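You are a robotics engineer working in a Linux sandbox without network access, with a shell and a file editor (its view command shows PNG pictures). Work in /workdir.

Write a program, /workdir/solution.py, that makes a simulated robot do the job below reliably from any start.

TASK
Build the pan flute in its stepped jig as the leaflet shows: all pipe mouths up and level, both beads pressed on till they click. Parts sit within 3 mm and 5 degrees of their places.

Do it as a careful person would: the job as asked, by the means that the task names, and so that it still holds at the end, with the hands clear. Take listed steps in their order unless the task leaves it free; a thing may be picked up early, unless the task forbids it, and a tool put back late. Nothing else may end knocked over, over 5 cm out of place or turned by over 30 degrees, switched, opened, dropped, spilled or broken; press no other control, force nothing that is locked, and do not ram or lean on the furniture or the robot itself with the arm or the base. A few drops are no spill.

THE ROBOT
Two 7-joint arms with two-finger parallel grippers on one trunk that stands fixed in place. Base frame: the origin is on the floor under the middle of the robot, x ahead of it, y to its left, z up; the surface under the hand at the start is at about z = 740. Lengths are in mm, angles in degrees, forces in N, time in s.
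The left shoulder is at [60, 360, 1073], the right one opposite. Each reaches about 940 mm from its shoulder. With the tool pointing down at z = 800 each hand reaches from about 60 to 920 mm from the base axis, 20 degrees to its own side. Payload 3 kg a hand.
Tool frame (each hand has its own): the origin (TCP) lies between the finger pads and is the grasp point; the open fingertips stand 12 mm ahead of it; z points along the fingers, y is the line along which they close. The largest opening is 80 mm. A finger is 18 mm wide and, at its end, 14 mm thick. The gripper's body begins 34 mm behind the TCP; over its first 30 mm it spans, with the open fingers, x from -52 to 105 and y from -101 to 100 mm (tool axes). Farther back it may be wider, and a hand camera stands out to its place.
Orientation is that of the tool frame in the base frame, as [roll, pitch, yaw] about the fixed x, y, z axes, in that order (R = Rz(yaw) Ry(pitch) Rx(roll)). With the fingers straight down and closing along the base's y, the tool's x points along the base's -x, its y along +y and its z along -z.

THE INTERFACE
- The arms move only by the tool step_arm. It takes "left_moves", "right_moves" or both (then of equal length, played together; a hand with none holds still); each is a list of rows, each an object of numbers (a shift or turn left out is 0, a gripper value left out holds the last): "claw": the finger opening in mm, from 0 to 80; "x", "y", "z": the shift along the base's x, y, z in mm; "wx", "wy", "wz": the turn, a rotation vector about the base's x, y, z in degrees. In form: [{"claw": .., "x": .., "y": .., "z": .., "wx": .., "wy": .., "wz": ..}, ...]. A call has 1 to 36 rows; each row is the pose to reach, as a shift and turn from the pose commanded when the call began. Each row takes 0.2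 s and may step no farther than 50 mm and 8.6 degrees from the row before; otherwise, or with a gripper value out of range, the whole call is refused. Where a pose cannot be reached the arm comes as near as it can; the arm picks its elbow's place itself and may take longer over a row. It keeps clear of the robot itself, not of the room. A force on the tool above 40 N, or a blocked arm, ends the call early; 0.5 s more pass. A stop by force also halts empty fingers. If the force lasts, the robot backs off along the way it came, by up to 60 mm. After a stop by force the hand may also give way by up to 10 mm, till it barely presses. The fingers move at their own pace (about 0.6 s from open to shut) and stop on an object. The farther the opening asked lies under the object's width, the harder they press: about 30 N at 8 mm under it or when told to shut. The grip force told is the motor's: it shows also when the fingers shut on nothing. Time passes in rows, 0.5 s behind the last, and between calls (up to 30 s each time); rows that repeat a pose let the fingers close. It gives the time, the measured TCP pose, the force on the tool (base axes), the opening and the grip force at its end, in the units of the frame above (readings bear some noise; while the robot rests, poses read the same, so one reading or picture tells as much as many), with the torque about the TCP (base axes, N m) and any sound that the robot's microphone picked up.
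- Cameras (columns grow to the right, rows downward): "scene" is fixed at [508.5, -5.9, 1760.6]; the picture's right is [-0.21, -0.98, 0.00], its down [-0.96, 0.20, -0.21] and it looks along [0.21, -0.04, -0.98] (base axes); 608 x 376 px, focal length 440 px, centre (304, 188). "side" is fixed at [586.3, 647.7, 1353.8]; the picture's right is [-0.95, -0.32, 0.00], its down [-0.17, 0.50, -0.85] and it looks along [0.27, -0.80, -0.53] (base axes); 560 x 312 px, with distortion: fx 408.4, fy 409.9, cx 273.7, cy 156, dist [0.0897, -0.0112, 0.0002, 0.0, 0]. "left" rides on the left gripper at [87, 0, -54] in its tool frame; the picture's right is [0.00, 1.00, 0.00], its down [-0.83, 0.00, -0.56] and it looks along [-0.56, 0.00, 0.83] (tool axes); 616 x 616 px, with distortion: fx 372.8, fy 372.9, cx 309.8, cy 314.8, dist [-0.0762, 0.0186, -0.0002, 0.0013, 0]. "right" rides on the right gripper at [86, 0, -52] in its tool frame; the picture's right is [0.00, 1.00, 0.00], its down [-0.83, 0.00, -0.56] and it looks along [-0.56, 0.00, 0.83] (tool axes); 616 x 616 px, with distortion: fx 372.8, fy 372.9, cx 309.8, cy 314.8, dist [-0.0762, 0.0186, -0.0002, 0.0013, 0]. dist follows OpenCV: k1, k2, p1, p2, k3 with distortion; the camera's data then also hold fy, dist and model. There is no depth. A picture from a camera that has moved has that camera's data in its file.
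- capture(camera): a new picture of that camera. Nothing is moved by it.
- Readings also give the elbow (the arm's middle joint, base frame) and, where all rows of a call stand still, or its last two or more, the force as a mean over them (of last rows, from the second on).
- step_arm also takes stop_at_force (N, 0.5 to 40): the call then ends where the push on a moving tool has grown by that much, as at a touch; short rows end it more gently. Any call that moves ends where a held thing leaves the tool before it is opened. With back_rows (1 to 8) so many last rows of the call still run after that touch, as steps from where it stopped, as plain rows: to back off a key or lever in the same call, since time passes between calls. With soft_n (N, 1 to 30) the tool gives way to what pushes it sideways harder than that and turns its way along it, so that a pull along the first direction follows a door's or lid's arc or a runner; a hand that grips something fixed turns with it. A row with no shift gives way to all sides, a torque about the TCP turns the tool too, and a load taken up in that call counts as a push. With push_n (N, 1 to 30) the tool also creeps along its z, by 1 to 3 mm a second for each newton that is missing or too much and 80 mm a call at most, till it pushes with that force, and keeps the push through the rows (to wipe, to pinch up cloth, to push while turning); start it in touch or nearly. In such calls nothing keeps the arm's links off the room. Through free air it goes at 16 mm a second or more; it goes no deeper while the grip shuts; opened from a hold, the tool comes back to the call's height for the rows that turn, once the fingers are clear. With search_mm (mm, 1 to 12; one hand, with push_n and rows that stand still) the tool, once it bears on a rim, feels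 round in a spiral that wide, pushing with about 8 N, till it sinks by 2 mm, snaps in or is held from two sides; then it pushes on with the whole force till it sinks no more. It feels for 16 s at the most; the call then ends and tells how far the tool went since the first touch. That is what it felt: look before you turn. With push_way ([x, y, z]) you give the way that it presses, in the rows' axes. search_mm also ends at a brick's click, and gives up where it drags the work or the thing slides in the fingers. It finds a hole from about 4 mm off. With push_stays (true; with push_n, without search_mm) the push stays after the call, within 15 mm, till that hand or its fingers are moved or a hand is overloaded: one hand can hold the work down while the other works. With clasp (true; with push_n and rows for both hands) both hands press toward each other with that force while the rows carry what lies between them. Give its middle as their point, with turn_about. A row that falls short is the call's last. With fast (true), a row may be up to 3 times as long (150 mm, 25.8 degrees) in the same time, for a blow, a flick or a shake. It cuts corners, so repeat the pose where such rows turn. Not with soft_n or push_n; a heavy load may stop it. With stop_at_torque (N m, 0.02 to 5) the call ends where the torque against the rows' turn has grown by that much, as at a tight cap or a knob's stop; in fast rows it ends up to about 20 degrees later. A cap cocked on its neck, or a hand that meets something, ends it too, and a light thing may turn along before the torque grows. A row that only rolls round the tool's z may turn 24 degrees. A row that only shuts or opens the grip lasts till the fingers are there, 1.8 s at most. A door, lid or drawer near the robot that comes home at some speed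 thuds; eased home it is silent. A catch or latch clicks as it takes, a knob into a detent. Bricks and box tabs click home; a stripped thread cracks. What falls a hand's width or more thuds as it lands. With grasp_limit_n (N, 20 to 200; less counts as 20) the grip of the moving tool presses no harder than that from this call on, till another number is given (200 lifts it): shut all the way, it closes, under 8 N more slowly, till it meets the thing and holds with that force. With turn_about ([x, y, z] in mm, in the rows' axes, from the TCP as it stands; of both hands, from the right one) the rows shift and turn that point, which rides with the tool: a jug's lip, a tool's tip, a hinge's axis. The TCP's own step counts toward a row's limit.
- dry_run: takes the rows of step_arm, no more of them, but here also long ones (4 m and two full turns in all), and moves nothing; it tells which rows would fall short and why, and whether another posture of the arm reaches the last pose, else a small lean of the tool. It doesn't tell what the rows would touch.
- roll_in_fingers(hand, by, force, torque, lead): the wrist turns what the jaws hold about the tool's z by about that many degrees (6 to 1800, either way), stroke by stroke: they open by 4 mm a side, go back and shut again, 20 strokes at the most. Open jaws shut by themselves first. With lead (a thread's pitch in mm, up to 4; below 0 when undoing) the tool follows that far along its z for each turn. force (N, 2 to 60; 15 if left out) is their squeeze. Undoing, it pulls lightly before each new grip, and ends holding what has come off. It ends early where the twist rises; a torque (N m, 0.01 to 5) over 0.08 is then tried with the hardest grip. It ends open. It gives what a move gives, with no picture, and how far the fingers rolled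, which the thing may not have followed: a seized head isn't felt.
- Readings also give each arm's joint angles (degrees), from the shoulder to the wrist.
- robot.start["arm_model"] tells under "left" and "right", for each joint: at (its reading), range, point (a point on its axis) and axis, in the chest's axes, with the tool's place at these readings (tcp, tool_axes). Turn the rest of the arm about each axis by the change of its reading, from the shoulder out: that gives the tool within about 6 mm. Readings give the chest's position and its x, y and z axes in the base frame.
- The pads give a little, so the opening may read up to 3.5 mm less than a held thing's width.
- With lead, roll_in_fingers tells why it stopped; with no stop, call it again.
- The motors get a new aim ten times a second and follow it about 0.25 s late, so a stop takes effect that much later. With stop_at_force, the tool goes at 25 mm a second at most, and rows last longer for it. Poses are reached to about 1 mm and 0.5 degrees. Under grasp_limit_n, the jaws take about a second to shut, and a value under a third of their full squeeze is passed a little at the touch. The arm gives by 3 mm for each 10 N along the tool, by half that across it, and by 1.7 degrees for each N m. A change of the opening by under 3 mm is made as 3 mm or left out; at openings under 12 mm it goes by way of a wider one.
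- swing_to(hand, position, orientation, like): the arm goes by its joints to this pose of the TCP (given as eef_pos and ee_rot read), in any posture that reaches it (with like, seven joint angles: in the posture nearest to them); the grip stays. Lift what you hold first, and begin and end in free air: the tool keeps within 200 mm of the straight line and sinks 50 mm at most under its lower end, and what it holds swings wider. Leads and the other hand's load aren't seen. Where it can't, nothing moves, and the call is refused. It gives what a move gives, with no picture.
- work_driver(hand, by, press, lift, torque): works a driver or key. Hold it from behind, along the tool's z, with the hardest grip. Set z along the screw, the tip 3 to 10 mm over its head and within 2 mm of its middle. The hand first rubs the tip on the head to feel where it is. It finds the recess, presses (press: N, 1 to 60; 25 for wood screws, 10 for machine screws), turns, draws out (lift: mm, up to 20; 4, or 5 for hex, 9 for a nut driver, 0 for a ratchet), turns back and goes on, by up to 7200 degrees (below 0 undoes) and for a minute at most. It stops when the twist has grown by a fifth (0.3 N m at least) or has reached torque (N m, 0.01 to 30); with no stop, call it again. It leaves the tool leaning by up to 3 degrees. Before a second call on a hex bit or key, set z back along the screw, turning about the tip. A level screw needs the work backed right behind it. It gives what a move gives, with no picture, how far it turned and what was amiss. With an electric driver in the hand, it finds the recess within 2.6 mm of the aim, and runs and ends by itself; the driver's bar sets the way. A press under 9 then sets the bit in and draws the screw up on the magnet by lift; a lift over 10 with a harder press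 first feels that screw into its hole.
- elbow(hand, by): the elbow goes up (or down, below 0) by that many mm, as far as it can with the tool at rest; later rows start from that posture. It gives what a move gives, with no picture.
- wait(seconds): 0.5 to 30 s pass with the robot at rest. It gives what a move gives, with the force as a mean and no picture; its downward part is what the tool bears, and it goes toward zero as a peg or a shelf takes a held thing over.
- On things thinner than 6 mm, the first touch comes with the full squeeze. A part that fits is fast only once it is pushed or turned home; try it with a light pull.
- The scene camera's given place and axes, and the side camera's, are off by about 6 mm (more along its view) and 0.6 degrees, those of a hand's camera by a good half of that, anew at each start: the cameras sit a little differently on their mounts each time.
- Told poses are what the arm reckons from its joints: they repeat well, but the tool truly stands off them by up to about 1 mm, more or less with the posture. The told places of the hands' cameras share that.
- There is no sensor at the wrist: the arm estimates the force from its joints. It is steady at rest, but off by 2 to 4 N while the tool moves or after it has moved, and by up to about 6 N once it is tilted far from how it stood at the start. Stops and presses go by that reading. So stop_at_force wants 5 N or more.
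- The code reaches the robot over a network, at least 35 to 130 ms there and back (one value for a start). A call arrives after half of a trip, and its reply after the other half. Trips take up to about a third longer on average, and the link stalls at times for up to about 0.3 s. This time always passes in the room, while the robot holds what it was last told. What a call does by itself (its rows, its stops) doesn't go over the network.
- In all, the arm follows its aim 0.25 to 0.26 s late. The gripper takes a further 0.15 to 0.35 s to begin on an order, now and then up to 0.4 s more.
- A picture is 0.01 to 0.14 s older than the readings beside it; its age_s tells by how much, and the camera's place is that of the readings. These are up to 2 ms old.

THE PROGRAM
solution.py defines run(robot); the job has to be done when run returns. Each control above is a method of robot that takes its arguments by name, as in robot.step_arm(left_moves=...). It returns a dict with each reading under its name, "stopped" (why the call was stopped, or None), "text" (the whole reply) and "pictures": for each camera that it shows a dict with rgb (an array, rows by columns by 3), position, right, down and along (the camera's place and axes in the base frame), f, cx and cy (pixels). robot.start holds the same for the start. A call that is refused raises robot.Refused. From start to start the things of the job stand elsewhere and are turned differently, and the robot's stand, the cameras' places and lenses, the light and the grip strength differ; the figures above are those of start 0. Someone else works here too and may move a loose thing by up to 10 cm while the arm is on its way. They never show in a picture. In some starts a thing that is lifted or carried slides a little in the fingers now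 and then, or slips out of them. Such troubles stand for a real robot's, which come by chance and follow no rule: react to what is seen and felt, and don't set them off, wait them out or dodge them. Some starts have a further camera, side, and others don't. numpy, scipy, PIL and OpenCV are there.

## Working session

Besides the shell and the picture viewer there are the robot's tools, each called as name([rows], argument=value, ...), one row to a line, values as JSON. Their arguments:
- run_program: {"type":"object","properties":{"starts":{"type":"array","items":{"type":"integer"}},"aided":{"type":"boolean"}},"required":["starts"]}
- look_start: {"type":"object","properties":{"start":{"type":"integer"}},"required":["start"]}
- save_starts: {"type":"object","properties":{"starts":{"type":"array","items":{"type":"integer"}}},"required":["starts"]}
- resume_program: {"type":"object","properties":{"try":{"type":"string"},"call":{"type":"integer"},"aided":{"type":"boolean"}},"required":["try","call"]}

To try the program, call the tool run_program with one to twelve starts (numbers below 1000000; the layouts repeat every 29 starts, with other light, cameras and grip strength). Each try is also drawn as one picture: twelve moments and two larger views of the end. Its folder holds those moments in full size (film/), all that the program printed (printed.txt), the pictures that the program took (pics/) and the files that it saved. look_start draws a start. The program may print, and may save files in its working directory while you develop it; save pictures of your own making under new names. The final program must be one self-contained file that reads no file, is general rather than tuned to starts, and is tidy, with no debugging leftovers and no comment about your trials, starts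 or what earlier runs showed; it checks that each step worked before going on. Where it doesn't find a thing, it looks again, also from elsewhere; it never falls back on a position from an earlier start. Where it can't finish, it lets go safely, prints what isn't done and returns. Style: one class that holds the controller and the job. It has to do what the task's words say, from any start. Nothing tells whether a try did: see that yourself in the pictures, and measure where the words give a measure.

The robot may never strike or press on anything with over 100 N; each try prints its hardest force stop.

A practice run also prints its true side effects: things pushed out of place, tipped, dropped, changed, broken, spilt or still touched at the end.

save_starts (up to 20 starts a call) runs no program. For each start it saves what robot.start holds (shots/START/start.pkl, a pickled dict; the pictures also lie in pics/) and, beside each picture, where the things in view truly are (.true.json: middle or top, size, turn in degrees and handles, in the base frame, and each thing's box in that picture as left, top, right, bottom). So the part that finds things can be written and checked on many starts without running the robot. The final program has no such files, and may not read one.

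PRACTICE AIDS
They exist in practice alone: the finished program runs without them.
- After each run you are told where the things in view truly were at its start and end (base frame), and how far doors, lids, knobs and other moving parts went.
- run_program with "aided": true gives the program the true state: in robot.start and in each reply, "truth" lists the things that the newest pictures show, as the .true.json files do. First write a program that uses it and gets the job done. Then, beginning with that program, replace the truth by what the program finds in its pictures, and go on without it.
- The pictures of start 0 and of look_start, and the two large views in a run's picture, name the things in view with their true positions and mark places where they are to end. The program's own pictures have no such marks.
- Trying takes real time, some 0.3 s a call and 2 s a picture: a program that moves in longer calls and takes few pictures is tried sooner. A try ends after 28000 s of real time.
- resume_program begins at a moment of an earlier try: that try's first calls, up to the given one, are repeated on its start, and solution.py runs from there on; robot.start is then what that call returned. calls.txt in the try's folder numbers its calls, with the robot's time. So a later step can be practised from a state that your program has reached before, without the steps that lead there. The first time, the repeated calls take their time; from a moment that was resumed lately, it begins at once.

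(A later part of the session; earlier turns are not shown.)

```bash
cd /workdir && cat dev/src/00*.py dev/src/10*.py dev/src/20*.py
```

```text
"""Builds the pan flute in its stepped jig, in the order of the leaflet. Lengths are in mm, angles in degrees."""
from collections import namedtuple
from contextlib import suppress
from functools import lru_cache
from heapq import heappop, heappush
from itertools import product
from types import SimpleNamespace

import cv2
import numpy as np
from numpy.linalg import norm
from scipy.optimize import least_squares
from scipy.spatial.transform import Rotation

Solid = namedtuple('Solid', 'pose half round')
Move = namedtuple('Move', 'touch step motion')

TABLE = 740.0
UP = np.array([0.0, 0.0, 1.0])
PIPE_LENGTHS = (135, 120, 107, 100, 90, 80, 71)
PIPE_COLOURS = ('red', 'orange', 'yellow', 'green', 'teal', 'blue', 'purple')
HOLES = np.arange(-3, 4) * 21.0     # along a bar, from its middle
PEGS = (-90.0, 90.0)
POST = 92.0                         # the jig's posts, above the table
STEP_TOP = 161.0                    # a step's top plus the length of its pipe
MOUTH = 155.0                       # the mouths of the seated pipes, above the table
BAR, BEAD, RACK = 14.0, 17.0, 35.0  # their heights
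PLATE = 12.0                        # the height of the jig's base
COLLAR, PIN = 30.0, 54.0            # the tops of a peg's two steps, above its bar's underside

SPARE = 9                           # how much wider than a part the fingers open
HOVER = 55.0                        # the hand's height over a grasp, before and after it
RUN_UP, STROKE = 7.0, 15.0          # a push on a part: before the touch, and after it
CELL = 5.0                          # the grid of the table's map
EASY, HARD = 5.0, 9.0               # costs of a grasp
EDGE_NOISE = 1.0                    # pixels
UNSEEN = 0.25                       # the likeness to any colour of a point that no picture shows
DUSK = -1.45                        # the brightness that parts a lying pipe's mouth from its foot

SLACK = np.array([0.5, 0.5, 0.5, 0.25, 0.25, 0.25])         # between a commanded and a reached pose
REST = np.array([0.0, 10.0, 0.0, 110.0, 0.0, 60.0, 0.0])    # an easy posture of the arm
STRETCHED = 33.0                                            # the elbow joint at the edge of reach
ARM_SPAN = 718.0                                            # from the shoulder to the wrist
WRIST_BACK, WRIST_SIDE = 207.0, 88.0                        # the wrist, behind and beside the tool's origin

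# Yaw, tilt and distance of the views from which a hand's camera is calibrated on the jig.
CALIBRATION_VIEWS = ((0, -20, 420), (80, 0, 420), (120, -30, 380), (0, 20, 480), (-75, -10, 400))

# Colours against the table's, as logarithms: brightness, red over green, blue over green; then their spreads.
COLOURS = {
    'table': (-0.08, 0.01, 0, 0.35, 0.06, 0.07),
    'dark': (-1.6, 0, 0, 0.6, 0.3, 0.35),
    'maple': (0.42, -0.2, 0.22, 0.3, 0.06, 0.07),
    'walnut': (-0.65, 0.14, 0.11, 0.3, 0.09, 0.08),
    'ebony': (-0.9, -0.2, 0.3, 0.55, 0.07, 0.07),
    'ivory': (0.58, -0.25, 0.31, 0.2, 0.05, 0.05),
    'paper': (0.35, -0.21, 0.26, 0.4, 0.07, 0.08),
    'pink': (0.3, 0.04, 0.38, 0.3, 0.09, 0.07),
    'cane': (0.13, -0.11, 0.01, 0.25, 0.06, 0.08),
    'red': (-0.9, 0.82, 0.07, 0.35, 0.22, 0.1),
    'orange': (-0.47, 0.37, -0.25, 0.3, 0.14, 0.09),
    'yellow': (-0.31, 0.01, -0.42, 0.35, 0.07, 0.09),
    'green': (-1.09, -0.6, -0.19, 0.45, 0.22, 0.1),
    'teal': (-0.77, -0.77, 0.21, 0.4, 0.28, 0.12),
    'blue': (-0.93, -0.44, 0.74, 0.45, 0.2, 0.3),
    'purple': (-1.6, 0.21, 0.66, 0.6, 0.14, 0.3),
    'lit red': (-0.4, 0.54, 0.22, 0.45, 0.18, 0.09),
    'lit orange': (-0.12, 0.23, -0.09, 0.4, 0.1, 0.08),
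    'lit yellow': (0.05, -0.08, -0.23, 0.4, 0.07, 0.09),
    'lit green': (-0.65, -0.54, -0.03, 0.45, 0.14, 0.09),
    'lit teal': (-0.45, -0.68, 0.27, 0.5, 0.14, 0.08),
    'lit blue': (-0.35, -0.45, 0.68, 0.45, 0.12, 0.12),
    'lit purple': (-0.55, 0.05, 0.65, 0.5, 0.11, 0.12),
}


# ---------------------------------------------------------------- poses and solids

def frame(position=(0, 0, 0), axes=None):
    pose = np.eye(4)
    pose[:3, 3] = position
    if axes is not None:
        pose[:3, :3] = axes
    return pose


def turn(axis, degrees):
    return frame(axes=Rotation.from_euler(axis, degrees, degrees=True).as_matrix())


def shift(x=0.0, y=0.0, z=0.0):
    return frame((x, y, z))


def inverse(pose):
    return frame(-pose[:3, :3].T @ pose[:3, 3], pose[:3, :3].T)


def place(pose, points):
    return np.asarray(points, float) @ pose[:3, :3].T + pose[:3, 3]


def from_twist(twist):
    """Pose from a shift in mm and a rotation vector in degrees."""
    return frame(twist[:3], Rotation.from_rotvec(twist[3:], degrees=True).as_matrix())


def to_twist(pose):
    return np.r_[pose[:3, 3], Rotation.from_matrix(pose[:3, :3]).as_rotvec(degrees=True)]


def wrap(degrees):
    return (degrees + 180.0) % 360.0 - 180.0


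def bearing(way):
    return np.degrees(np.arctan2(way[1], way[0]))


def heading(pose):
    return bearing(pose[:3, 0])


def lean(poses):
    """The angle between a pose's z axis and the vertical."""
    return np.degrees(np.arccos(np.clip(poses[..., 2, 2], -1, 1)))


def unit(vectors):
    return vectors / np.maximum(norm(vectors, axis=-1, keepdims=True), 1e-9)


def box(x0, x1, y0, y1, z0, z1, pose=np.eye(4)):
    low, high = np.array([x0, y0, z0], float), np.array([x1, y1, z1], float)
    return Solid(pose @ frame((low + high) / 2), abs(high - low) / 2, False)


def rod(x, y, radius, z0, z1, pose=np.eye(4)):
    return Solid(pose @ shift(x, y, (z0 + z1) / 2), np.array([radius, radius, abs(z1 - z0) / 2]), True)


def moved(solids, pose):
    return [Solid(pose @ s.pose, s.half, s.round) for s in solids]


def swollen(solids, by):
    return [Solid(s.pose, s.half + by, s.round) for s in solids]


def distance_to(solids, points):
    """Signed distance from each point to the nearest solid."""
    best = np.full(points.shape[:-1], 1e4)
    for s in solids:
        local = np.abs((points - s.pose[:3, 3]) @ s.pose[:3, :3])
        x, y, z = np.moveaxis(local, -1, 0)
        parts = ([np.hypot(x, y) - s.half[0]] if s.round else [x - s.half[0], y - s.half[1]]) + [z - s.half[2]]
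        outside = np.sqrt(sum(np.maximum(p, 0) ** 2 for p in parts))
        best = np.minimum(best, outside + np.minimum(np.maximum.reduce(parts), 0))
    return best


def hidden(solids, points, eye):
    """Tells for each point whether a solid lies between it and the eye."""
    blocked = np.zeros(len(points), bool)
    for s in solids:
        start = (eye - s.pose[:3, 3]) @ s.pose[:3, :3]
        way = (points - eye) @ s.pose[:3, :3] + 1e-9
        near, far = np.zeros(len(points)), np.ones(len(points))
        for k in (2,) if s.round else (0, 1, 2):
            a, b = (-s.half[k] - start[k]) / way[:, k], (s.half[k] - start[k]) / way[:, k]
            near, far = np.maximum(near, np.minimum(a, b)), np.minimum(far, np.maximum(a, b))
        if s.round:
            square = way[:, 0] ** 2 + way[:, 1] ** 2
            closest = -(way[:, :2] @ start[:2]) / square
            span = np.sqrt(np.maximum(closest ** 2 - (start[:2] @ start[:2] - s.half[0] ** 2) / square, 0))
            near, far = np.maximum(near, closest - span), np.minimum(far, closest + span)
        blocked |= near < far
    return blocked


def skin(solids, spacing):
    """Points spread over the surfaces of the solids."""
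    points = []
    for s in solids:
        x, y, z = (np.linspace(-h, h, int(np.ceil(2 * h / spacing)) + 1) for h in s.half)
        grid = np.stack(np.meshgrid(x, y, z, indexing='ij'), -1).reshape(-1, 3)
        if s.round:
            angle = np.linspace(0, 2 * np.pi, max(8, int(2 * np.pi * s.half[0] / spacing)), endpoint=False)
            wall = np.array([[s.half[0] * np.cos(a), s.half[0] * np.sin(a), h] for a in angle for h in z])
            grid = np.r_[wall, grid[(np.hypot(*grid[:, :2].T) < s.half[0]) & (abs(grid[:, 2]) > s.half[2] - 1e-6)]]
        else:
            grid = grid[(abs(grid) > s.half - 1e-6).any(1)]
        points.append(place(s.pose, grid))
    return np.concatenate(points)


# ---------------------------------------------------------------- the shapes of the things
# A shape has solids, edge samples, flanks (round walls along z) and marks (points of known colour; side marks
# are those that hold when it lies on its side).
# An edge sample is a row of: point, tangent, a step into free air, and a direction with the least
# cosine between it and the line of sight at which the edge shows.

def line(start, end, out, facing=UP, least=-2.0, spacing=4.0):
    start, end = np.array(start, float), np.array(end, float)
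    count = max(2, int(norm(end - start) / spacing))
    points = start + ((np.arange(count) + 0.7) / (count + 0.4))[:, None] * (end - start)
    return np.c_[points, np.tile(np.r_[unit(end - start), 0.6 * np.array(out), facing, least], (count, 1))]


def rectangle(x0, x1, y0, y1, z, rise=1, spacing=4.0):
    sides = [line((x0, y, z), (x1, y, z), (0, s, rise), spacing=spacing) for y, s in ((y0, -1), (y1, 1))]
    ends = [line((x, y0, z), (x, y1, z), (s, 0, rise), spacing=spacing) for x, s in ((x0, -1), (x1, 1))]
    return np.concatenate(sides + ends)


def circle(x, y, z, radius, step=(0.6, 0.6), facing=(0, 1), least=-2.0, count=20):
    """step and facing are given as (outward, upward)."""
    angle = (np.arange(count) + 0.5) * 2 * np.pi / count
    out = np.c_[np.cos(angle), np.sin(angle), np.zeros(count)]
    return np.c_[(x, y, z) + radius * out, np.cross(UP, out), step[0] * out + step[1] * UP,
                 unit(facing[0] * out + facing[1] * UP), np.full(count, least)]


def bore(x, z, radius, chamfer, up=1, count=20):
    """The rim of a chamfered hole: the chamfer's inner edge, or its outer one where that hides it."""
    return np.r_[circle(x, 0, z - up * chamfer, radius, (0, up * (chamfer + 0.5)), (-1, up), 0.05, count),
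                 circle(x, 0, z, radius + chamfer, (0, up * 0.5), (1, -up), 0.05, count)]


def spots(xs, ys, zs):
    return np.array([(x, y, z) for x in xs for y in ys for z in zs], float)


def ring(radius, z, count=8):
    return circle(0, 0, z, radius, count=count)[:, :3]


def make_shape(solids, edges, marks, flanks=(), spacing=3.0, side_marks=()):
    return SimpleNamespace(solids=solids, edges=np.concatenate(edges), marks=marks, flanks=flanks, spacing=spacing,
                           side_marks=side_marks, middle=solids[0].pose[:3, 3])


def joined(shapes, poses):
    """One shape made of several upright ones."""
    edges = [np.c_[place(pose, shape.edges[:, :3]), shape.edges[:, 3:12] @ np.kron(np.eye(3), pose[:3, :3].T),
                   shape.edges[:, 12]] for shape, pose in zip(shapes, poses)]
    flanks = [(*place(pose, (x, y, (z0 + z1) / 2))[:2], radius, z0 + pose[2, 3], z1 + pose[2, 3])
              for shape, pose in zip(shapes, poses) for x, y, radius, z0, z1 in shape.flanks]
    return make_shape([s for shape, pose in zip(shapes, poses) for s in moved(shape.solids, pose)], edges, [], flanks)


def jig_shape():
    """x runs from the longest pipe to the shortest; the origin is on the table."""
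    solids = [box(-124, 124, -44.5, 44.5, 0, 12)]
    edges = [rectangle(-124, 124, -44.5, 44.5, 12, spacing=6)]
    for x, length in zip(HOLES, PIPE_LENGTHS):
        top = STEP_TOP - length
        solids.append(box(x - 10.5, x + 10.5, -16, 16, 12, top))
        edges += [rectangle(x - 10.5, x + 10.5, -16, 16, top), bore(x, top, 8.65, 0.9, count=14)]
    for s in (-1, 1):
        solids += [box(s * 78, s * 111.7, -20.8, 20.8, 12, POST),
                   box(s * 104.5, s * 111.7, -20.8, 20.8, POST, POST + 5)]
        edges += [line((s * 78, -20.8, POST), (s * 78, 20.8, POST), (-s, 0, 1)),
                  line((s * 111.7, -20.8, POST), (s * 111.7, 20.8, POST), (s, 0, 0)),
                  line((s * 104.5, -14.6, POST), (s * 104.5, 14.6, POST), (-s, 0, 1)),
                  line((s * 104.5, -14.6, POST + 5), (s * 104.5, 14.6, POST + 5), (-s, 0, 1), (s, 0, 0), 0.05)]
        for t in (-1, 1):
            solids.append(box(s * 84.5, s * 104.5, t * 14.6, t * 20.8, POST, POST + 5))
            edges += [line((s * 78, t * 20.8, POST), (s * 111.7, t * 20.8, POST), (0, t, 0)),
                      line((s * 84.5, t * 14.6, POST), (s * 104.5, t * 14.6, POST), (0, -t, 1)),
                      line((s * 84.5, t * 14.6, POST + 5), (s * 104.5, t * 14.6, POST + 5),
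                           (0, -t, 1), (0, t, 0), 0.05),
                      circle(s * 116, t * 36, 12.5, 3.3, count=10)]
            edges += [line((s * x, t * 20.8, 12), (s * x, t * 20.8, POST), (s * o, t, 0), spacing=6)
                      for x, o in ((78, -1), (111.7, 1))]
    steps = np.concatenate([spots([x], (-12, 12), [STEP_TOP - n]) for x, n in zip(HOLES, PIPE_LENGTHS)])
    rim = np.linspace(-110, 110, 9)
    marks = [('maple', 1.0, steps), ('maple', 0.6, spots((-95, -84, 84, 95), (-8, 8), [POST])),
             ('walnut', 1.0, spots(rim, (-38, 38), [12])),
             ('walnut', 0.4, np.r_[spots((-108, 108), (-12, 0, 12), [POST + 5]),
                                   spots((-95, 95), (-18, 18), [POST + 5])]),
             ('walnut', -0.5, np.r_[spots(rim, (-60, 60), [0]), spots((-138, 138), (-30, 0, 30), [0])])]
    return make_shape(solids, edges, marks)


def bar_shape(pegged):
    solids = [box(-104, 104, -14, 14, 0, BAR)]
    edges = [rectangle(-104, 104, -14, 14, BAR), rectangle(-104, 104, -14, 14, 0, -1, 6)]
    edges += [line((s * 104, t * 14, 0), (s * 104, t * 14, BAR), (s, t, 0)) for s in (-1, 1) for t in (-1, 1)]
    edges += [bore(x, z, 8.55, 1.35, up) for x in HOLES for z, up in ((BAR, 1), (0, -1))]
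    flanks = []
    for x in PEGS:
        if pegged:
            solids += [rod(x, 0, 6.5, BAR, COLLAR), rod(x, 0, 3.5, COLLAR, PIN)]
            flanks += [(x, 0, 6.5, BAR + 1.3, COLLAR - 1.3), (x, 0, 3.5, COLLAR, PIN - 1)]
            edges += [circle(x, 0, z, 6.5, count=14) for z in (BAR + 1.3, COLLAR - 1.3)]
            edges += [circle(x, 0, COLLAR, 5.2, (0, 0.6), count=12), circle(x, 0, PIN, 2.5, (0, 0.6), count=10)]
        else:
            edges += [bore(x, z, 4.1, 1.3, up, 14) for z, up in ((BAR, 1), (0, -1))]
    colour, along = 'ebony' if pegged else 'ivory', np.linspace(-94.5, 94.5, 10)
    marks = [(colour, 1.0, np.r_[spots(along, (-10, 10), [BAR]), spots((-100, 100), [0], [BAR])]),
             (colour, -0.6, spots(along, (-27, 27), [7])), (colour, -0.4, spots((-117, 117), (-8, 0, 8), [7])),
             ('dark', 0.4, spots(HOLES, [0], [BAR]))]
    if pegged:
        marks.append((colour, -0.3, spots(PEGS, [0], [COLLAR - 4])))
    side_marks = [(colour, 1.0, spots(np.linspace(-84.3, 84.3, 12), [14], (3.5, 10.5))),
                  (colour, -0.6, spots(along, [0], (-24, 38))), (colour, -0.4, spots((-117, 117), (-8, 8), [7]))]
    return make_shape(solids, edges, marks, flanks, side_marks=side_marks)


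def pipe_shape(length, colour):
    edges = [circle(0, 0, length, 7.14, facing=(0.25, 1), least=0.1, count=24),
             circle(0, 0, length, 5.66, (0, 0.6), least=0.2, count=24),
             circle(0, 0, 0.35, 5.75, (2.9, 0), (0.79, -0.61), 0, 30),
             circle(0, 0, 3.3, 8, (0.6, 0), (-0.79, 0.61), 0, 30)]
    edges += [circle(0, 0, z, 8, (0.6, 0), count=30) for z in (8.2, length - 8.06)]
    marks = [(colour, 1.0, spots([0], [0], np.linspace(length - 38, length - 20, 4))),
             ('cane', 0.6, ring(6.5, length)), ('dark', 0.4, spots([0], [0], [length]))]
    along, lit = np.linspace(14, length - 14, 7), f'lit {colour}'
    side_marks = [(lit, 1.0, spots((-3, 3), [0], along)), (lit, -0.5, spots((-18, 18), [0], along)),
                  (lit, -0.3, spots([0], [0], (-8, length + 8)))]
    return make_shape([rod(0, 0, 8, 0, length)], edges, marks, [(0, 0, 8, 3.3, length - 1)], 4.0, side_marks)


def bead_shape():
    edges = [circle(0, 0, BEAD, 6, (0, 0.6), count=24), circle(0, 0, 12.9, 9.45, (0.6, 0.3), count=28),
             circle(0, 0, 2.8, 9.45, (0.6, -0.6), (-1, 0.6), 0, 28),
             circle(0, 0, 0, 8.1, (0.6, -0.6), (1, -0.6), 0, 28)]
    marks = [('pink', 1.0, np.r_[ring(5, 14, 6), [(0, 0, 14)]]), ('pink', -1.0, ring(18, 10, 10))]
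    return make_shape([rod(0, 0, 9.45, 2.8, 12.9), rod(0, 0, 7.5, 0, 14.7), rod(0, 0, 6, 0, BEAD)], edges, marks,
                      [(0, 0, 9.45, 2.8, 12.9)], 2.0)


def rack_shape():
    edges = [rectangle(-98, 98, -44, 44, RACK, spacing=6), rectangle(-98, 98, -44, 44, 0, 0, 6)]
    along = np.linspace(-90, 90, 8)
    marks = [('walnut', 1.0, spots(along, (-37, -12, 12, 37), [RACK])),
             ('table', 0.6, spots(along, (-64, 64), [10])), ('table', 0.3, spots((-118, 118), (-30, 0, 30), [10]))]
    return make_shape([box(-98, 98, -44, 44, 0, RACK)], edges, marks)


def leaflet_shape():
    """A tent whose printed face leans back toward +y."""
    face = shift(0, -98, 0) @ turn('x', -29)
    corners = place(face, [(-210, 0, 0), (210, 0, 0), (210, 0, 303), (-210, 0, 303)])
    edges = [line(a, b, (0, -4, 4), spacing=10) for a, b in zip(corners, np.roll(corners, 1, 0))]
    across = np.linspace(-195, 195, 9)
    marks = [('paper', 1.0, place(face, spots(across, [0], (12, 40, 120, 220)))),
             ('table', 0.6, spots(across, [-114], [0])),
             ('paper', -0.4, place(face, spots((-226, 226), [0], (12, 40, 120))))]
    solids = [box(-210, 210, 0, 40, 0, 303, face), box(-210, 210, 0, 96, 0, 150), box(-210, 210, 45, 96, 0, 265)]
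    return make_shape(solids, edges, marks)


def hand_solids(gap):
    """The two fingers, then the gripper's body and what rides on it, in the tool frame."""
    solids = []
    for s in (-1, 1):
        g = gap / 2
        solids += [box(-9, 9, s * g, s * (g + 14.5), -7, 12), box(-10, 10, s * (g + 6), s * (g + 21), -15, -7),
                   box(-11, 11, s * (g + 10), s * (g + 27.5), -34, -15)]
    return solids + [box(-21, 21, -101, 101, -60, -34), box(-29, 29, -104, 104, -104, -60),
                     box(-52, -28, -18, 18, -83, -45),
                     box(-14, 14, -18, 18, -13, 13, shift(88, 0, -66) @ turn('y', -34)),
                     box(20, 85, -8, 8, -100, -72), box(-38, 38, -100, 100, -150, -104), rod(0, 0, 47, -290, -104)]
```

```bash
cd /workdir && cat dev/src/30*.py dev/src/40*.py dev/src/50*.py
```

```text
# ---------------------------------------------------------------- fitting shapes to pictures

NUDGES = [from_twist(0.01 * axis) for axis in np.eye(6)]


def make_view(picture):
    """A picture with its lens, its told place and its gradients."""
    axes = Rotation.from_matrix(np.array([picture['right'], picture['down'], picture['along']]).T).as_matrix()
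    rgb = np.asarray(picture['rgb'], np.float32)
    smooth = cv2.GaussianBlur(rgb - 45 * np.exp(-rgb / 35), (0, 0), 0.7)     # with the shadows brightened
    return SimpleNamespace(
        rgb=rgb, pose=frame(picture['position'], axes), solids=[], tint=None,
        focal=np.array([picture['f'], picture.get('fy', picture['f'])]),
        centre=np.array([picture['cx'], picture['cy']]), dist=np.array(picture.get('dist', np.zeros(5)), float),
        along_u=cv2.Scharr(smooth, -1, 1, 0, scale=1 / 32), along_v=cv2.Scharr(smooth, -1, 0, 1, scale=1 / 32))


def project(view, points):
    """Pixels of points in the base frame; those behind or far beside the camera land outside the picture."""
    local = (points - view.pose[:3, 3]) @ view.pose[:3, :3]
    x, y = local[..., 0] / np.maximum(local[..., 2], 1e-3), local[..., 1] / np.maximum(local[..., 2], 1e-3)
    r2 = np.minimum(x * x + y * y, 2.5)
    k1, k2, p1, p2, k3 = view.dist
    radial = 1 + r2 * (k1 + r2 * (k2 + r2 * k3))
    bent = np.stack([x * radial + 2 * p1 * x * y + p2 * (r2 + 2 * x * x),
                     y * radial + p1 * (r2 + 2 * y * y) + 2 * p2 * x * y], -1)
    return np.where((r2 < 2.5)[..., None], bent * view.focal + view.centre, -1e3)


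def in_picture(view, pixels, border=4):
    return ((pixels > border) & (pixels < np.array(view.rgb.shape[1::-1]) - 1 - border)).all(-1)


def sample(image, pixels):
    return cv2.remap(image, pixels.astype(np.float32), None, cv2.INTER_LINEAR, borderMode=cv2.BORDER_REPLICATE)


def outline(shape, eye):
    """The shape's edge samples as seen from the eye (in the shape's frame), with the flanks of its round parts."""
    rows = [shape.edges]
    for x, y, radius, z0, z1 in shape.flanks:
        way = eye[:2] - (x, y)
        if np.hypot(*way) > 1.3 * radius:
            for side in (-1, 1):
                angle = np.arctan2(way[1], way[0]) + side * np.arccos(radius / np.hypot(*way))
                out = np.array([np.cos(angle), np.sin(angle), 0])
                foot = (x, y, 0) + radius * out
                rows.append(line(foot + (0, 0, z0), foot + (0, 0, z1), out, spacing=shape.spacing))
    edges = np.concatenate(rows)
    sight = unit(eye - edges[:, :3])
    return edges[(sight * edges[:, 9:12]).sum(1) >= edges[:, 12]]


def edge_evidence(view, shape, pose, pivot, others, spread):
    """Looks across each visible edge of the shape for steps in colour, as far as the pose may be off."""
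    eye = view.pose[:3, 3]
    edges = outline(shape, place(inverse(pose), eye))
    points = place(pose, edges[:, :3])
    pixels = project(view, points)
    tangent = project(view, place(pose, edges[:, :3] + 0.1 * edges[:, 3:6])) - pixels
    seen = in_picture(view, pixels) & (norm(tangent, axis=1) > 5 / norm(points - eye, axis=1))
    seen[seen] = ~hidden(moved(shape.solids, pose) + others + view.solids,
                         place(pose, edges[seen, :3] + edges[seen, 6:9]), eye)
    if seen.sum() < 4:
        return None
    edges, pixels, tangent = edges[seen], pixels[seen], unit(tangent[seen])
    normal = tangent[:, ::-1] * (1, -1)
    nudged = np.stack([place(pose @ pivot @ step @ inverse(pivot), edges[:, :3]) for step in NUDGES], 1)
    slope = ((project(view, nudged) - pixels[:, None]) * normal[:, None]).sum(2) / 0.01
    reach = int(np.clip(2.5 * norm(slope * spread, axis=1).max() + 4, 5, 60))
    steps = np.arange(-reach, reach + 0.25, 0.5)
    track = pixels[:, None] + steps[None, :, None] * normal[:, None]
    du, dv = (sum(sample(g, track + k * tangent[:, None]) for k in (-1.2, 0, 1.2)) / 3
              for g in (view.along_u, view.along_v))
    across = norm(du * normal[:, :1, None] + dv * normal[:, 1:, None], axis=2)
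    askew = norm(du * tangent[:, :1, None] + dv * tangent[:, 1:, None], axis=2)
    before, here, after = across[:, :-2], across[:, 1:-1], across[:, 2:]
    clean = np.maximum(here - 1.5 * askew[:, 1:-1] - 1.5, 0)
    strength = np.where((here > before) & (here >= after) & in_picture(view, track[:, 1:-1], 2), clean / (clean + 9), 0)
    shifts = steps[1:-1] + 0.25 * (after - before) / np.maximum(2 * here - before - after, 1e-6)
    best = np.argsort(-strength, axis=1)[:, :8]
    pad = ((0, 0), (0, 8 - best.shape[1]))
    return SimpleNamespace(slope=slope, shifts=np.pad(np.take_along_axis(shifts, best, 1), pad),
                           strength=np.pad(np.take_along_axis(strength, best, 1), pad))


def settle(evidence, twist, prior, spread, widths):
    """Pulls the edges onto the nearest colour steps. Gives the twist, its score and its information matrix."""
    slope, shifts, strength = evidence
    for width in widths:
        miss = shifts - (slope @ twist)[:, None]
        pull = strength * np.exp(-0.5 * (miss / width) ** 2)
        total = pull.sum(1)
        weight = total / (total + 0.15) * strength.max(1) / (EDGE_NOISE ** 2 + 0.3 * width ** 2)
        information = slope.T @ (slope * weight[:, None])
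        aim = (pull * miss).sum(1) / (total + 1e-9)
        twist = twist + np.linalg.solve(information + np.diag(spread ** -2.0),
                                        slope.T @ (weight * aim) + (prior - twist) / spread ** 2)
    return twist, pull.max(1).sum() - 0.5 * (((twist - prior) / spread) ** 2).sum(), information


def fit(views, shape, guess, spread, others=(), pivot=np.eye(4)):
    """The pose near the guess at which the shape's edges match best, the share of them that are seen there (support)
    and their count. spread: how far the guess may be off, in mm and degrees in the pivot's frame."""
    spread, others, pose = np.array(spread, float), list(others), guess
    result = SimpleNamespace(pose=guess, support=0.0, count=0, information=np.zeros((6, 6)))
    for stage in range(3):
        found = [edge_evidence(v, shape, pose, pivot, others, spread * (stage == 0)) for v in views]
        found = [e for e in found if e is not None]
        if not found:
            return result
        evidence = [np.concatenate([getattr(e, key) for e in found]) for key in ('slope', 'shifts', 'strength')]
        slope, shifts, strength = evidence
        prior = to_twist(inverse(pose @ pivot) @ guess @ pivot)
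        if stage == 0:
            width = np.clip(np.sqrt(((slope * spread) ** 2).sum(1).mean()) / 5, 1.0, 3.0)
            misses = shifts[:, None] - np.arange(-64, 65)[:, None]
            table = (strength[:, None] * np.exp(-0.5 * (misses / width) ** 2)).max(2)
            trials = np.r_[np.zeros((1, 6)), np.random.default_rng(0).normal(size=(3000, 6))] * spread
            scores = table[np.arange(len(slope)), np.clip(np.rint(trials @ slope.T).astype(int) + 64, 0, 128)].sum(1)
            starts, widths = trials[np.r_[0, np.argsort(-scores)[:10]]], np.geomspace(1.3 * width, 0.9, 8)
        else:
            starts, widths = np.zeros((1, 6)), np.geomspace(1.2, 0.7, 5)
        twist, _, information = max((settle(evidence, t, prior, spread, widths) for t in starts), key=lambda r: r[1])
        pose = from_twist(to_twist(pose @ pivot @ from_twist(twist) @ inverse(pivot)))
    hit = (strength * (abs(shifts - (slope @ twist)[:, None]) < 1.2)).max(1)
    support = float(np.minimum(hit / 0.35, 1).mean())
    return SimpleNamespace(pose=pose, support=support, count=len(hit), information=information)


# ---------------------------------------------------------------- searching pictures by colour

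def log_colours(rgb):
    logs = np.log(rgb + 8.0)
    return np.stack([logs.mean(-1), logs[..., 0] - logs[..., 1], logs[..., 2] - logs[..., 1]], -1)


def tint(view):
    """The picture's colours against those of the table top in it."""
    if view.tint is None:
        colours = log_colours(cv2.GaussianBlur(view.rgb, (0, 0), 0.8))
        pixels = colours[::4, ::4].reshape(-1, 3)
        pixels = pixels[pixels[:, 0] > np.percentile(pixels[:, 0], 25)]
        wood = np.array([0.31, -0.36])
        for width in (0.12, 0.1, 0.08, 0.06, 0.05, 0.05):
            weight = np.exp(-0.5 * (((pixels[:, 1:] - wood) / width) ** 2).sum(1)) + 1e-12
            wood = weight @ pixels[:, 1:] / weight.sum()
        view.tint = (colours - np.r_[weight @ pixels[:, 0] / weight.sum(), wood]).astype(np.float32)
    return view.tint


def likeness(colours, name):
    wanted = np.array(COLOURS[name], np.float32)
    return 1 / (1 + (((colours - wanted[:3]) / wanted[3:]) ** 2).sum(-1) / 6) ** 2


def resemblance(views, marks, pose, others):
    """How well the colours at the marks agree with a thing at this pose, up to 1. The first marks have a veto."""
    shares, weights = [], np.array([weight for _, weight, _ in marks])
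    for name, _, points in marks:
        points, values = place(pose, points), []
        for view in views:
            pixels = project(view, points)
            seen = in_picture(view, pixels, 1) & ~hidden(others + view.solids, points, view.pose[:3, 3])
            values += list(likeness(sample(tint(view), pixels[None])[0], name)[seen])
        shares.append(np.mean(values) if values else UNSEEN)
    return min(weights @ shares / weights[weights > 0].sum(), 1.5 * shares[0])


def colour_map(views, name, points, others):
    """The mean likeness to the colour at a grid of points, over the views that show them."""
    total, count = 0.0, 0
    for view in views:
        pixels = project(view, points)
        seen = in_picture(view, pixels, 1)
        seen[seen] = ~hidden(others + view.solids, points[seen], view.pose[:3, 3])
        total, count = total + seen * likeness(sample(tint(view), pixels), name), count + seen
    return np.where(count > 0, total / np.maximum(count, 1), UNSEEN).astype(np.float32)


def table_grid(centre, cells, cell):
    steps = np.arange(-cells, cells + 1) * cell
    return np.stack(np.meshgrid(steps + centre[0], steps + centre[1], [TABLE], indexing='ij'), -1)[:, :, 0]


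def search(views, rests, centre, radius, cell, others, count):
    """Slides each rest's marks over the table around the centre. Gives the best as (score, rest, place)."""
    extent = int(max(np.hypot(*points[:, :2].T).max() for rest in rests for _, _, points in rest.marks) / cell) + 2
    ground = table_grid(centre, int(radius / cell) + extent, cell)
    inner = ground[extent:-extent, extent:-extent]
    layer = lru_cache(maxsize=None)(lambda name, z: colour_map(views, name, ground + z * UP, others))
    size, places = len(inner), []
    for rest in rests:
        best, best_yaw = np.full((size, size), -9.0, np.float32), np.zeros((size, size))
        for yaw in rest.yaws:
            score = np.zeros((size, size), np.float32)
            for name, weight, points in rest.marks:
                cells = np.rint(place(turn('z', yaw), points)[:, :2] / cell).astype(int) + extent
                for (i, j), z in zip(cells, points[:, 2]):
                    score += np.float32(weight / len(points)) * layer(name, round(z))[i:i + size, j:j + size]
            best_yaw[score > best] = yaw
            best = np.maximum(best, score)
        best /= sum(weight for _, weight, _ in rest.marks if weight > 0)
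        for _ in range(count):
            at = np.unravel_index(best.argmax(), best.shape)
            places.append((float(best[at]), rest, frame(inner[at]) @ turn('z', best_yaw[at])))
            best[norm(inner - inner[at], axis=-1) < max(16, 0.5 * extent * cell)] = -9
    return sorted(places, key=lambda found: -found[0])[:count]


# ---------------------------------------------------------------- the arm's geometry

TRUNK = box(-200, 130, -200, 200, 0, 1400)
TABLE_TOP = box(0, 2000, -1000, 1000, 0, TABLE)


def tool_axes(yaw, tilt=0.0):
    """Fingers down, camera looking toward yaw; a positive tilt points the fingers that way too."""
    return turn('z', yaw) @ turn('y', -tilt) @ np.diag([-1.0, 1.0, -1.0, 1.0])


def slant(tools):
    """A cost for how far tool poses are from pointing straight down."""
    return np.where(lean(tools) > 80, (180 - lean(tools)) / 30, np.inf)


def staleness(tools, misses):
    """A cost for tool poses that are like ones that have gone wrong."""
    return sum(5 * (abs((tools - miss)[:, :3] * (40, 40, 40, 1)).max((1, 2)) < 15) for miss in misses)


def chain(arm, joints):
    """For rows of joint angles: each joint's point and axis, and the tool's pose."""
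    axes, origin = np.tile(np.eye(3), (len(joints), 1, 1)), np.zeros((len(joints), 3))
    points, ways = [], []
    for k in range(7):
        points.append(axes @ arm.points[k] + origin)
        ways.append(axes @ arm.axes[k])
        cross = np.cross(np.eye(3), arm.axes[k])
        angle = np.radians(joints[:, k] - arm.at[k])[:, None, None]
        axes = axes @ (np.eye(3) + np.sin(angle) * cross + (1 - np.cos(angle)) * cross @ cross)
        origin = points[k] - axes @ arm.points[k]
    link = np.tile(np.eye(4), (len(joints), 1, 1))
    link[:, :3, :3], link[:, :3, 3] = axes, origin
    return np.stack(points, 1), np.stack(ways, 1), link @ arm.tool


def solve_joints(arm, poses):
    """Joint angles with the elbow up for each pose, and a cost of that posture (infinite where out of reach)."""
    poses = np.reshape(poses, (-1, 4, 4))
    joints = np.tile(REST, (len(poses), 1))
    out = poses[:, :2, 3] - arm.points[0][:2]
    joints[:, 0] = np.degrees(np.arctan2(out[:, 1], out[:, 0])) * arm.axes[0][2]
    _, ways, tool = chain(arm, joints)
    spin = np.arctan2((np.cross(tool[:, :3, 1], poses[:, :3, 1]) * ways[:, 6]).sum(1),
                      (tool[:, :3, 1] * poses[:, :3, 1]).sum(1))
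    neutral = arm.limits[6].mean()
    joints[:, 6] = neutral + wrap(np.degrees(spin) - neutral)
    for step in range(22):
        points, ways, tool = chain(arm, joints)
        error = np.c_[poses[:, :3, 3] - tool[:, :3, 3],
                      200 * Rotation.from_matrix(poses[:, :3, :3] @ tool[:, :3, :3].transpose(0, 2, 1)).as_rotvec()]
        jacobian = np.concatenate([np.cross(ways, tool[:, None, :3, 3] - points), 200 * ways], 2)
        drift = np.radians(REST - joints) * (0.1, 0, 0.3, 0, 0.1, 0, 0) * (step < 14)
        wanted = error - (drift[:, None] @ jacobian)[:, 0]
        damping = 4 + 0.05 * (error ** 2).sum(1)[:, None, None]
        square = jacobian.transpose(0, 2, 1) @ jacobian + damping * np.eye(6)
        change = jacobian @ np.linalg.solve(square, wanted[..., None])
        joints = joints + np.clip(np.degrees(change[..., 0] + drift), -20, 20)
        joints[:, 3] = np.maximum(joints[:, 3], STRETCHED)
    room = np.minimum(joints - arm.limits[:, 0], arm.limits[:, 1] - joints)
    room[:, 3] = arm.limits[3, 1] - joints[:, 3]
    cost = (np.maximum(35 - room, 0) ** 2).sum(1) / 200 + np.maximum(62 - joints[:, 3], 0) ** 2 / 150
    cost += (joints[:, 4] / 80) ** 2 + ((joints[:, 6] - neutral) / 250) ** 2
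    return joints, np.where((norm(error, axis=1) < 0.5) & (room.min(1) > 6), cost, np.inf)


def link_gap(arm, joints, solids):
    """The least distance from the middle of the arm's links to the solids. The arm minds the trunk by itself."""
    knots = chain(arm, joints[None])[0][0, [1, 3, 5, 6]]
    points = np.concatenate([np.linspace(a, b, n) for a, b, n in zip(knots, knots[1:], (6, 10, 3))])
    return gap_to([s for s in solids if s is not TRUNK], points, 100)


@lru_cache(maxsize=None)
def hand_skin(gap):
    """Points on the fingers, and on the rest of the hand."""
    solids = hand_solids(gap)
    return skin(solids[:6], 5.0), np.r_[skin(solids[6:-2], 11.0), skin(solids[-2:], 16.0)]


@lru_cache(maxsize=None)
def hand_corners(gap):
    return skin(hand_solids(gap), 300.0)


def bounds(solids):
    poses = np.array([s.pose for s in solids])
    return poses[:, :3, 3], (abs(poses[:, :3, :3]) @ np.array([s.half for s in solids])[..., None])[..., 0]


def gap_to(solids, points, far=30.0):
    """The least distance between the points and the solids, if under far."""
    if not solids:
        return far
    middles, spans = bounds(solids)
    apart = np.maximum(middles - spans - points.max(0), points.min(0) - middles - spans).max(1)
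    for k in np.argsort(apart):
        if apart[k] >= far:
            break
        near = points[(abs(points - middles[k]) < spans[k] + max(far, 0)).all(1)]
        if len(near):
            far = min(far, distance_to(solids[k:k + 1], near).min())
    return far


def stretch(arm, poses):
    """A lower limit to the cost of the posture for each tool pose, by how far the wrist is from the shoulder."""
    to_shoulder = arm.points[1] - poses[:, :3, 3] + WRIST_BACK * poses[:, :3, 2]
    along = (to_shoulder * poses[:, :3, 2]).sum(1)
    across = norm(np.cross(to_shoulder, poses[:, :3, 2]), axis=1)
    spare = ARM_SPAN - np.hypot(along, across - WRIST_SIDE)
    return np.where(spare > 0, 5 * np.maximum(1 - spare / 28, 0) ** 3, np.inf)


def sift(poses, gap, solids):
    """The indices of the tool poses in which the hand is not plainly in collision."""
    keep = np.flatnonzero((poses[:, 2, :3] @ hand_corners(gap).T).min(1) + poses[:, 2, 3] > TABLE + 1.2)
    if not len(keep):
        return keep
    probes = np.r_[hand_corners(gap), hand_skin(gap)[1][::9]]
    points = probes @ poses[keep, :3, :3].transpose(0, 2, 1) + poses[keep, None, :3, 3]
    middles, spans = bounds(solids)
    for k in np.flatnonzero((abs(middles - np.clip(middles, points.min((0, 1)), points.max((0, 1)))) < spans).all(1)):
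        near = points[..., 2] < middles[k, 2] + spans[k, 2] + 1.8
        free = np.ones(near.shape, bool)
        free[near] = distance_to(solids[k:k + 1], points[near]) > 1.8
        keep, points = keep[free.all(1)], points[free.all(1)]
    return keep


def crowding(arm, pose, joints, gap, solids, load=None):
    """A cost for how near the hand, its load and the arm come to the solids and the table; infinite at a touch."""
    fingers, body = (place(pose, points) for points in hand_skin(gap))
    cost = 0.0
    for room, least, easy in ((lambda: gap_to(solids, fingers, 6), 1.8, 6),
                              (lambda: min(gap_to(solids, body, 14), body[:, 2].min() - TABLE), 3.5, 14),
                              (lambda: link_gap(arm, joints, solids), 72, 100),
                              (lambda: 8 if load is None else gap_to(solids, place(pose, load), 8), 2.5, 8)):
        free = room()
        if free < least:
            return np.inf
        cost += 2 * ((easy - free) / (easy - least)) ** 2 * (free < easy)
    return cost


def cheapest(arm, poses, costs, gap, solids, ways=(), bound=np.inf, load=None):
    """The cost and the index of the best pose that the arm reaches freely and can leave along each of the ways,
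    if that cost is under the bound."""
    least, best = costs + stretch(arm, poses), None
    order = np.argsort(least)[:(least < bound).sum()]
    points = np.concatenate(hand_skin(gap) + (() if load is None else (load,)))
    steps = [step for way in ways for step in np.linspace(way, 0, int(norm(way) / 8) + 1, endpoint=False)]
    for first in range(0, len(order), 100):
        batch = order[first:first + 100]
        batch = batch[least[batch] < bound - 0.5 * (best is not None)]
        batch = batch[sift(poses[batch], gap, solids)]
        if len(batch):
            joints, posture = solve_joints(arm, np.concatenate([frame(way) @ poses[batch] for way in [0 * UP, *ways]]))
            totals = costs[batch] + posture.reshape(-1, len(batch)).max(0)
            for k in np.argsort(totals):
                if totals[k] >= bound:
                    break
                total = totals[k] + crowding(arm, poses[batch[k]], joints[k], gap, solids, load)
                if total < bound and all(gap_to(solids, place(poses[batch[k]], points) + step, 4) > 1.8
                                         for step in steps):
                    bound, best = total, batch[k]
    return (np.inf, None) if best is None else (bound, best)


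def stroke(arm, start, end, speed):
    """Rows of joint angles that ease from one posture to another."""
    share = np.linspace(0, 1, 40)
    poses = chain(arm, start + share[:, None] * (end - start))[2]
    turned = np.degrees(Rotation.from_matrix(poses[1:, :3, :3] @ poses[:-1, :3, :3].transpose(0, 2, 1)).magnitude())
    effort = np.r_[0, np.cumsum(np.maximum(norm(np.diff(poses[:, :3, 3], axis=0), axis=1) / speed, turned / 8))]
    count = int(effort[-1]) + 3
    pace = np.minimum(np.minimum(np.arange(1, count + 1), np.arange(count, 0, -1)), 3)
    return start + np.interp(np.cumsum(pace) / pace.sum() * effort[-1], effort, share)[:, None] * (end - start)


def route(arm, start, goal, points, solids, speed):
    """Tool poses from the posture start to the goal that keep the points (tool frame) clear, or None."""
    def room(pose, joints):
        world = place(pose, points)
        return min(gap_to(solids, world), world[:, 2].min() - TABLE, link_gap(arm, joints, solids) - 68)

    def raised(pose, height):
        back = unit((arm.points[0] - pose[:3, 3]) * (1, 1, 0))
        poses = [frame(k * back + max(height - pose[2, 3], 0) * UP) @ pose for k in range(0, 240, 30)]
        joints, costs = solve_joints(arm, poses)
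        return joints[np.argmin(costs + np.arange(len(poses)))]

    here, end = chain(arm, start[None])[2][0], solve_joints(arm, goal)[0][0]
    ends = [(here, room(here, start)), (goal, room(goal, end))]
    best, best_margin = None, -np.inf
    for lift in (None, 0, 40, 90, 150, 220, 300):
        vias = [] if lift is None else [raised(pose, max(here[2, 3], goal[2, 3]) + lift) for pose in (here, goal)]
        knots = [start] + vias + [end]
        legs = [stroke(arm, a, b, speed) for a, b in zip(knots, knots[1:]) if abs(a - b).max() > 0.05]
        path = np.concatenate(legs + [[end]])
        fine = np.linspace(np.r_[[start], path[:-1]], path, 4)[1:].reshape(-1, 7)
        margin = np.inf
        for pose, joints in zip(chain(arm, fine)[2], fine):
            wanted = min([25] + [free + 0.2 * norm(pose[:3, 3] - at[:3, 3]) for at, free in ends])
            free = room(pose, joints)
            margin = min(margin, free - wanted if free > min(3, wanted - 1.5) else -np.inf)
            if margin <= best_margin:
                break
        if margin > best_margin:
            best, best_margin = path, margin
        if best_margin > -2.5:
            break
    return None if best is None else chain(arm, best)[2]


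def make_arm(start, name):
    model = start['arm_model'][name]
    chest = frame(start['chest position'], np.array(start['chest axes']).T)
    tool = frame(model['tcp'], Rotation.from_matrix(np.array(model['tool_axes']).T).as_matrix())
    return SimpleNamespace(name=name, at=np.array(model['at']), limits=np.array(model['range']), tool=chest @ tool,
                           points=place(chest, model['point']), axes=unit(np.array(model['axis']) @ chest[:3, :3].T),
                           mount=np.eye(4), calibrated=False, jig=None, parked=False, held=None, grip=None, anchor=None,
                           origin=None, width=0)
```

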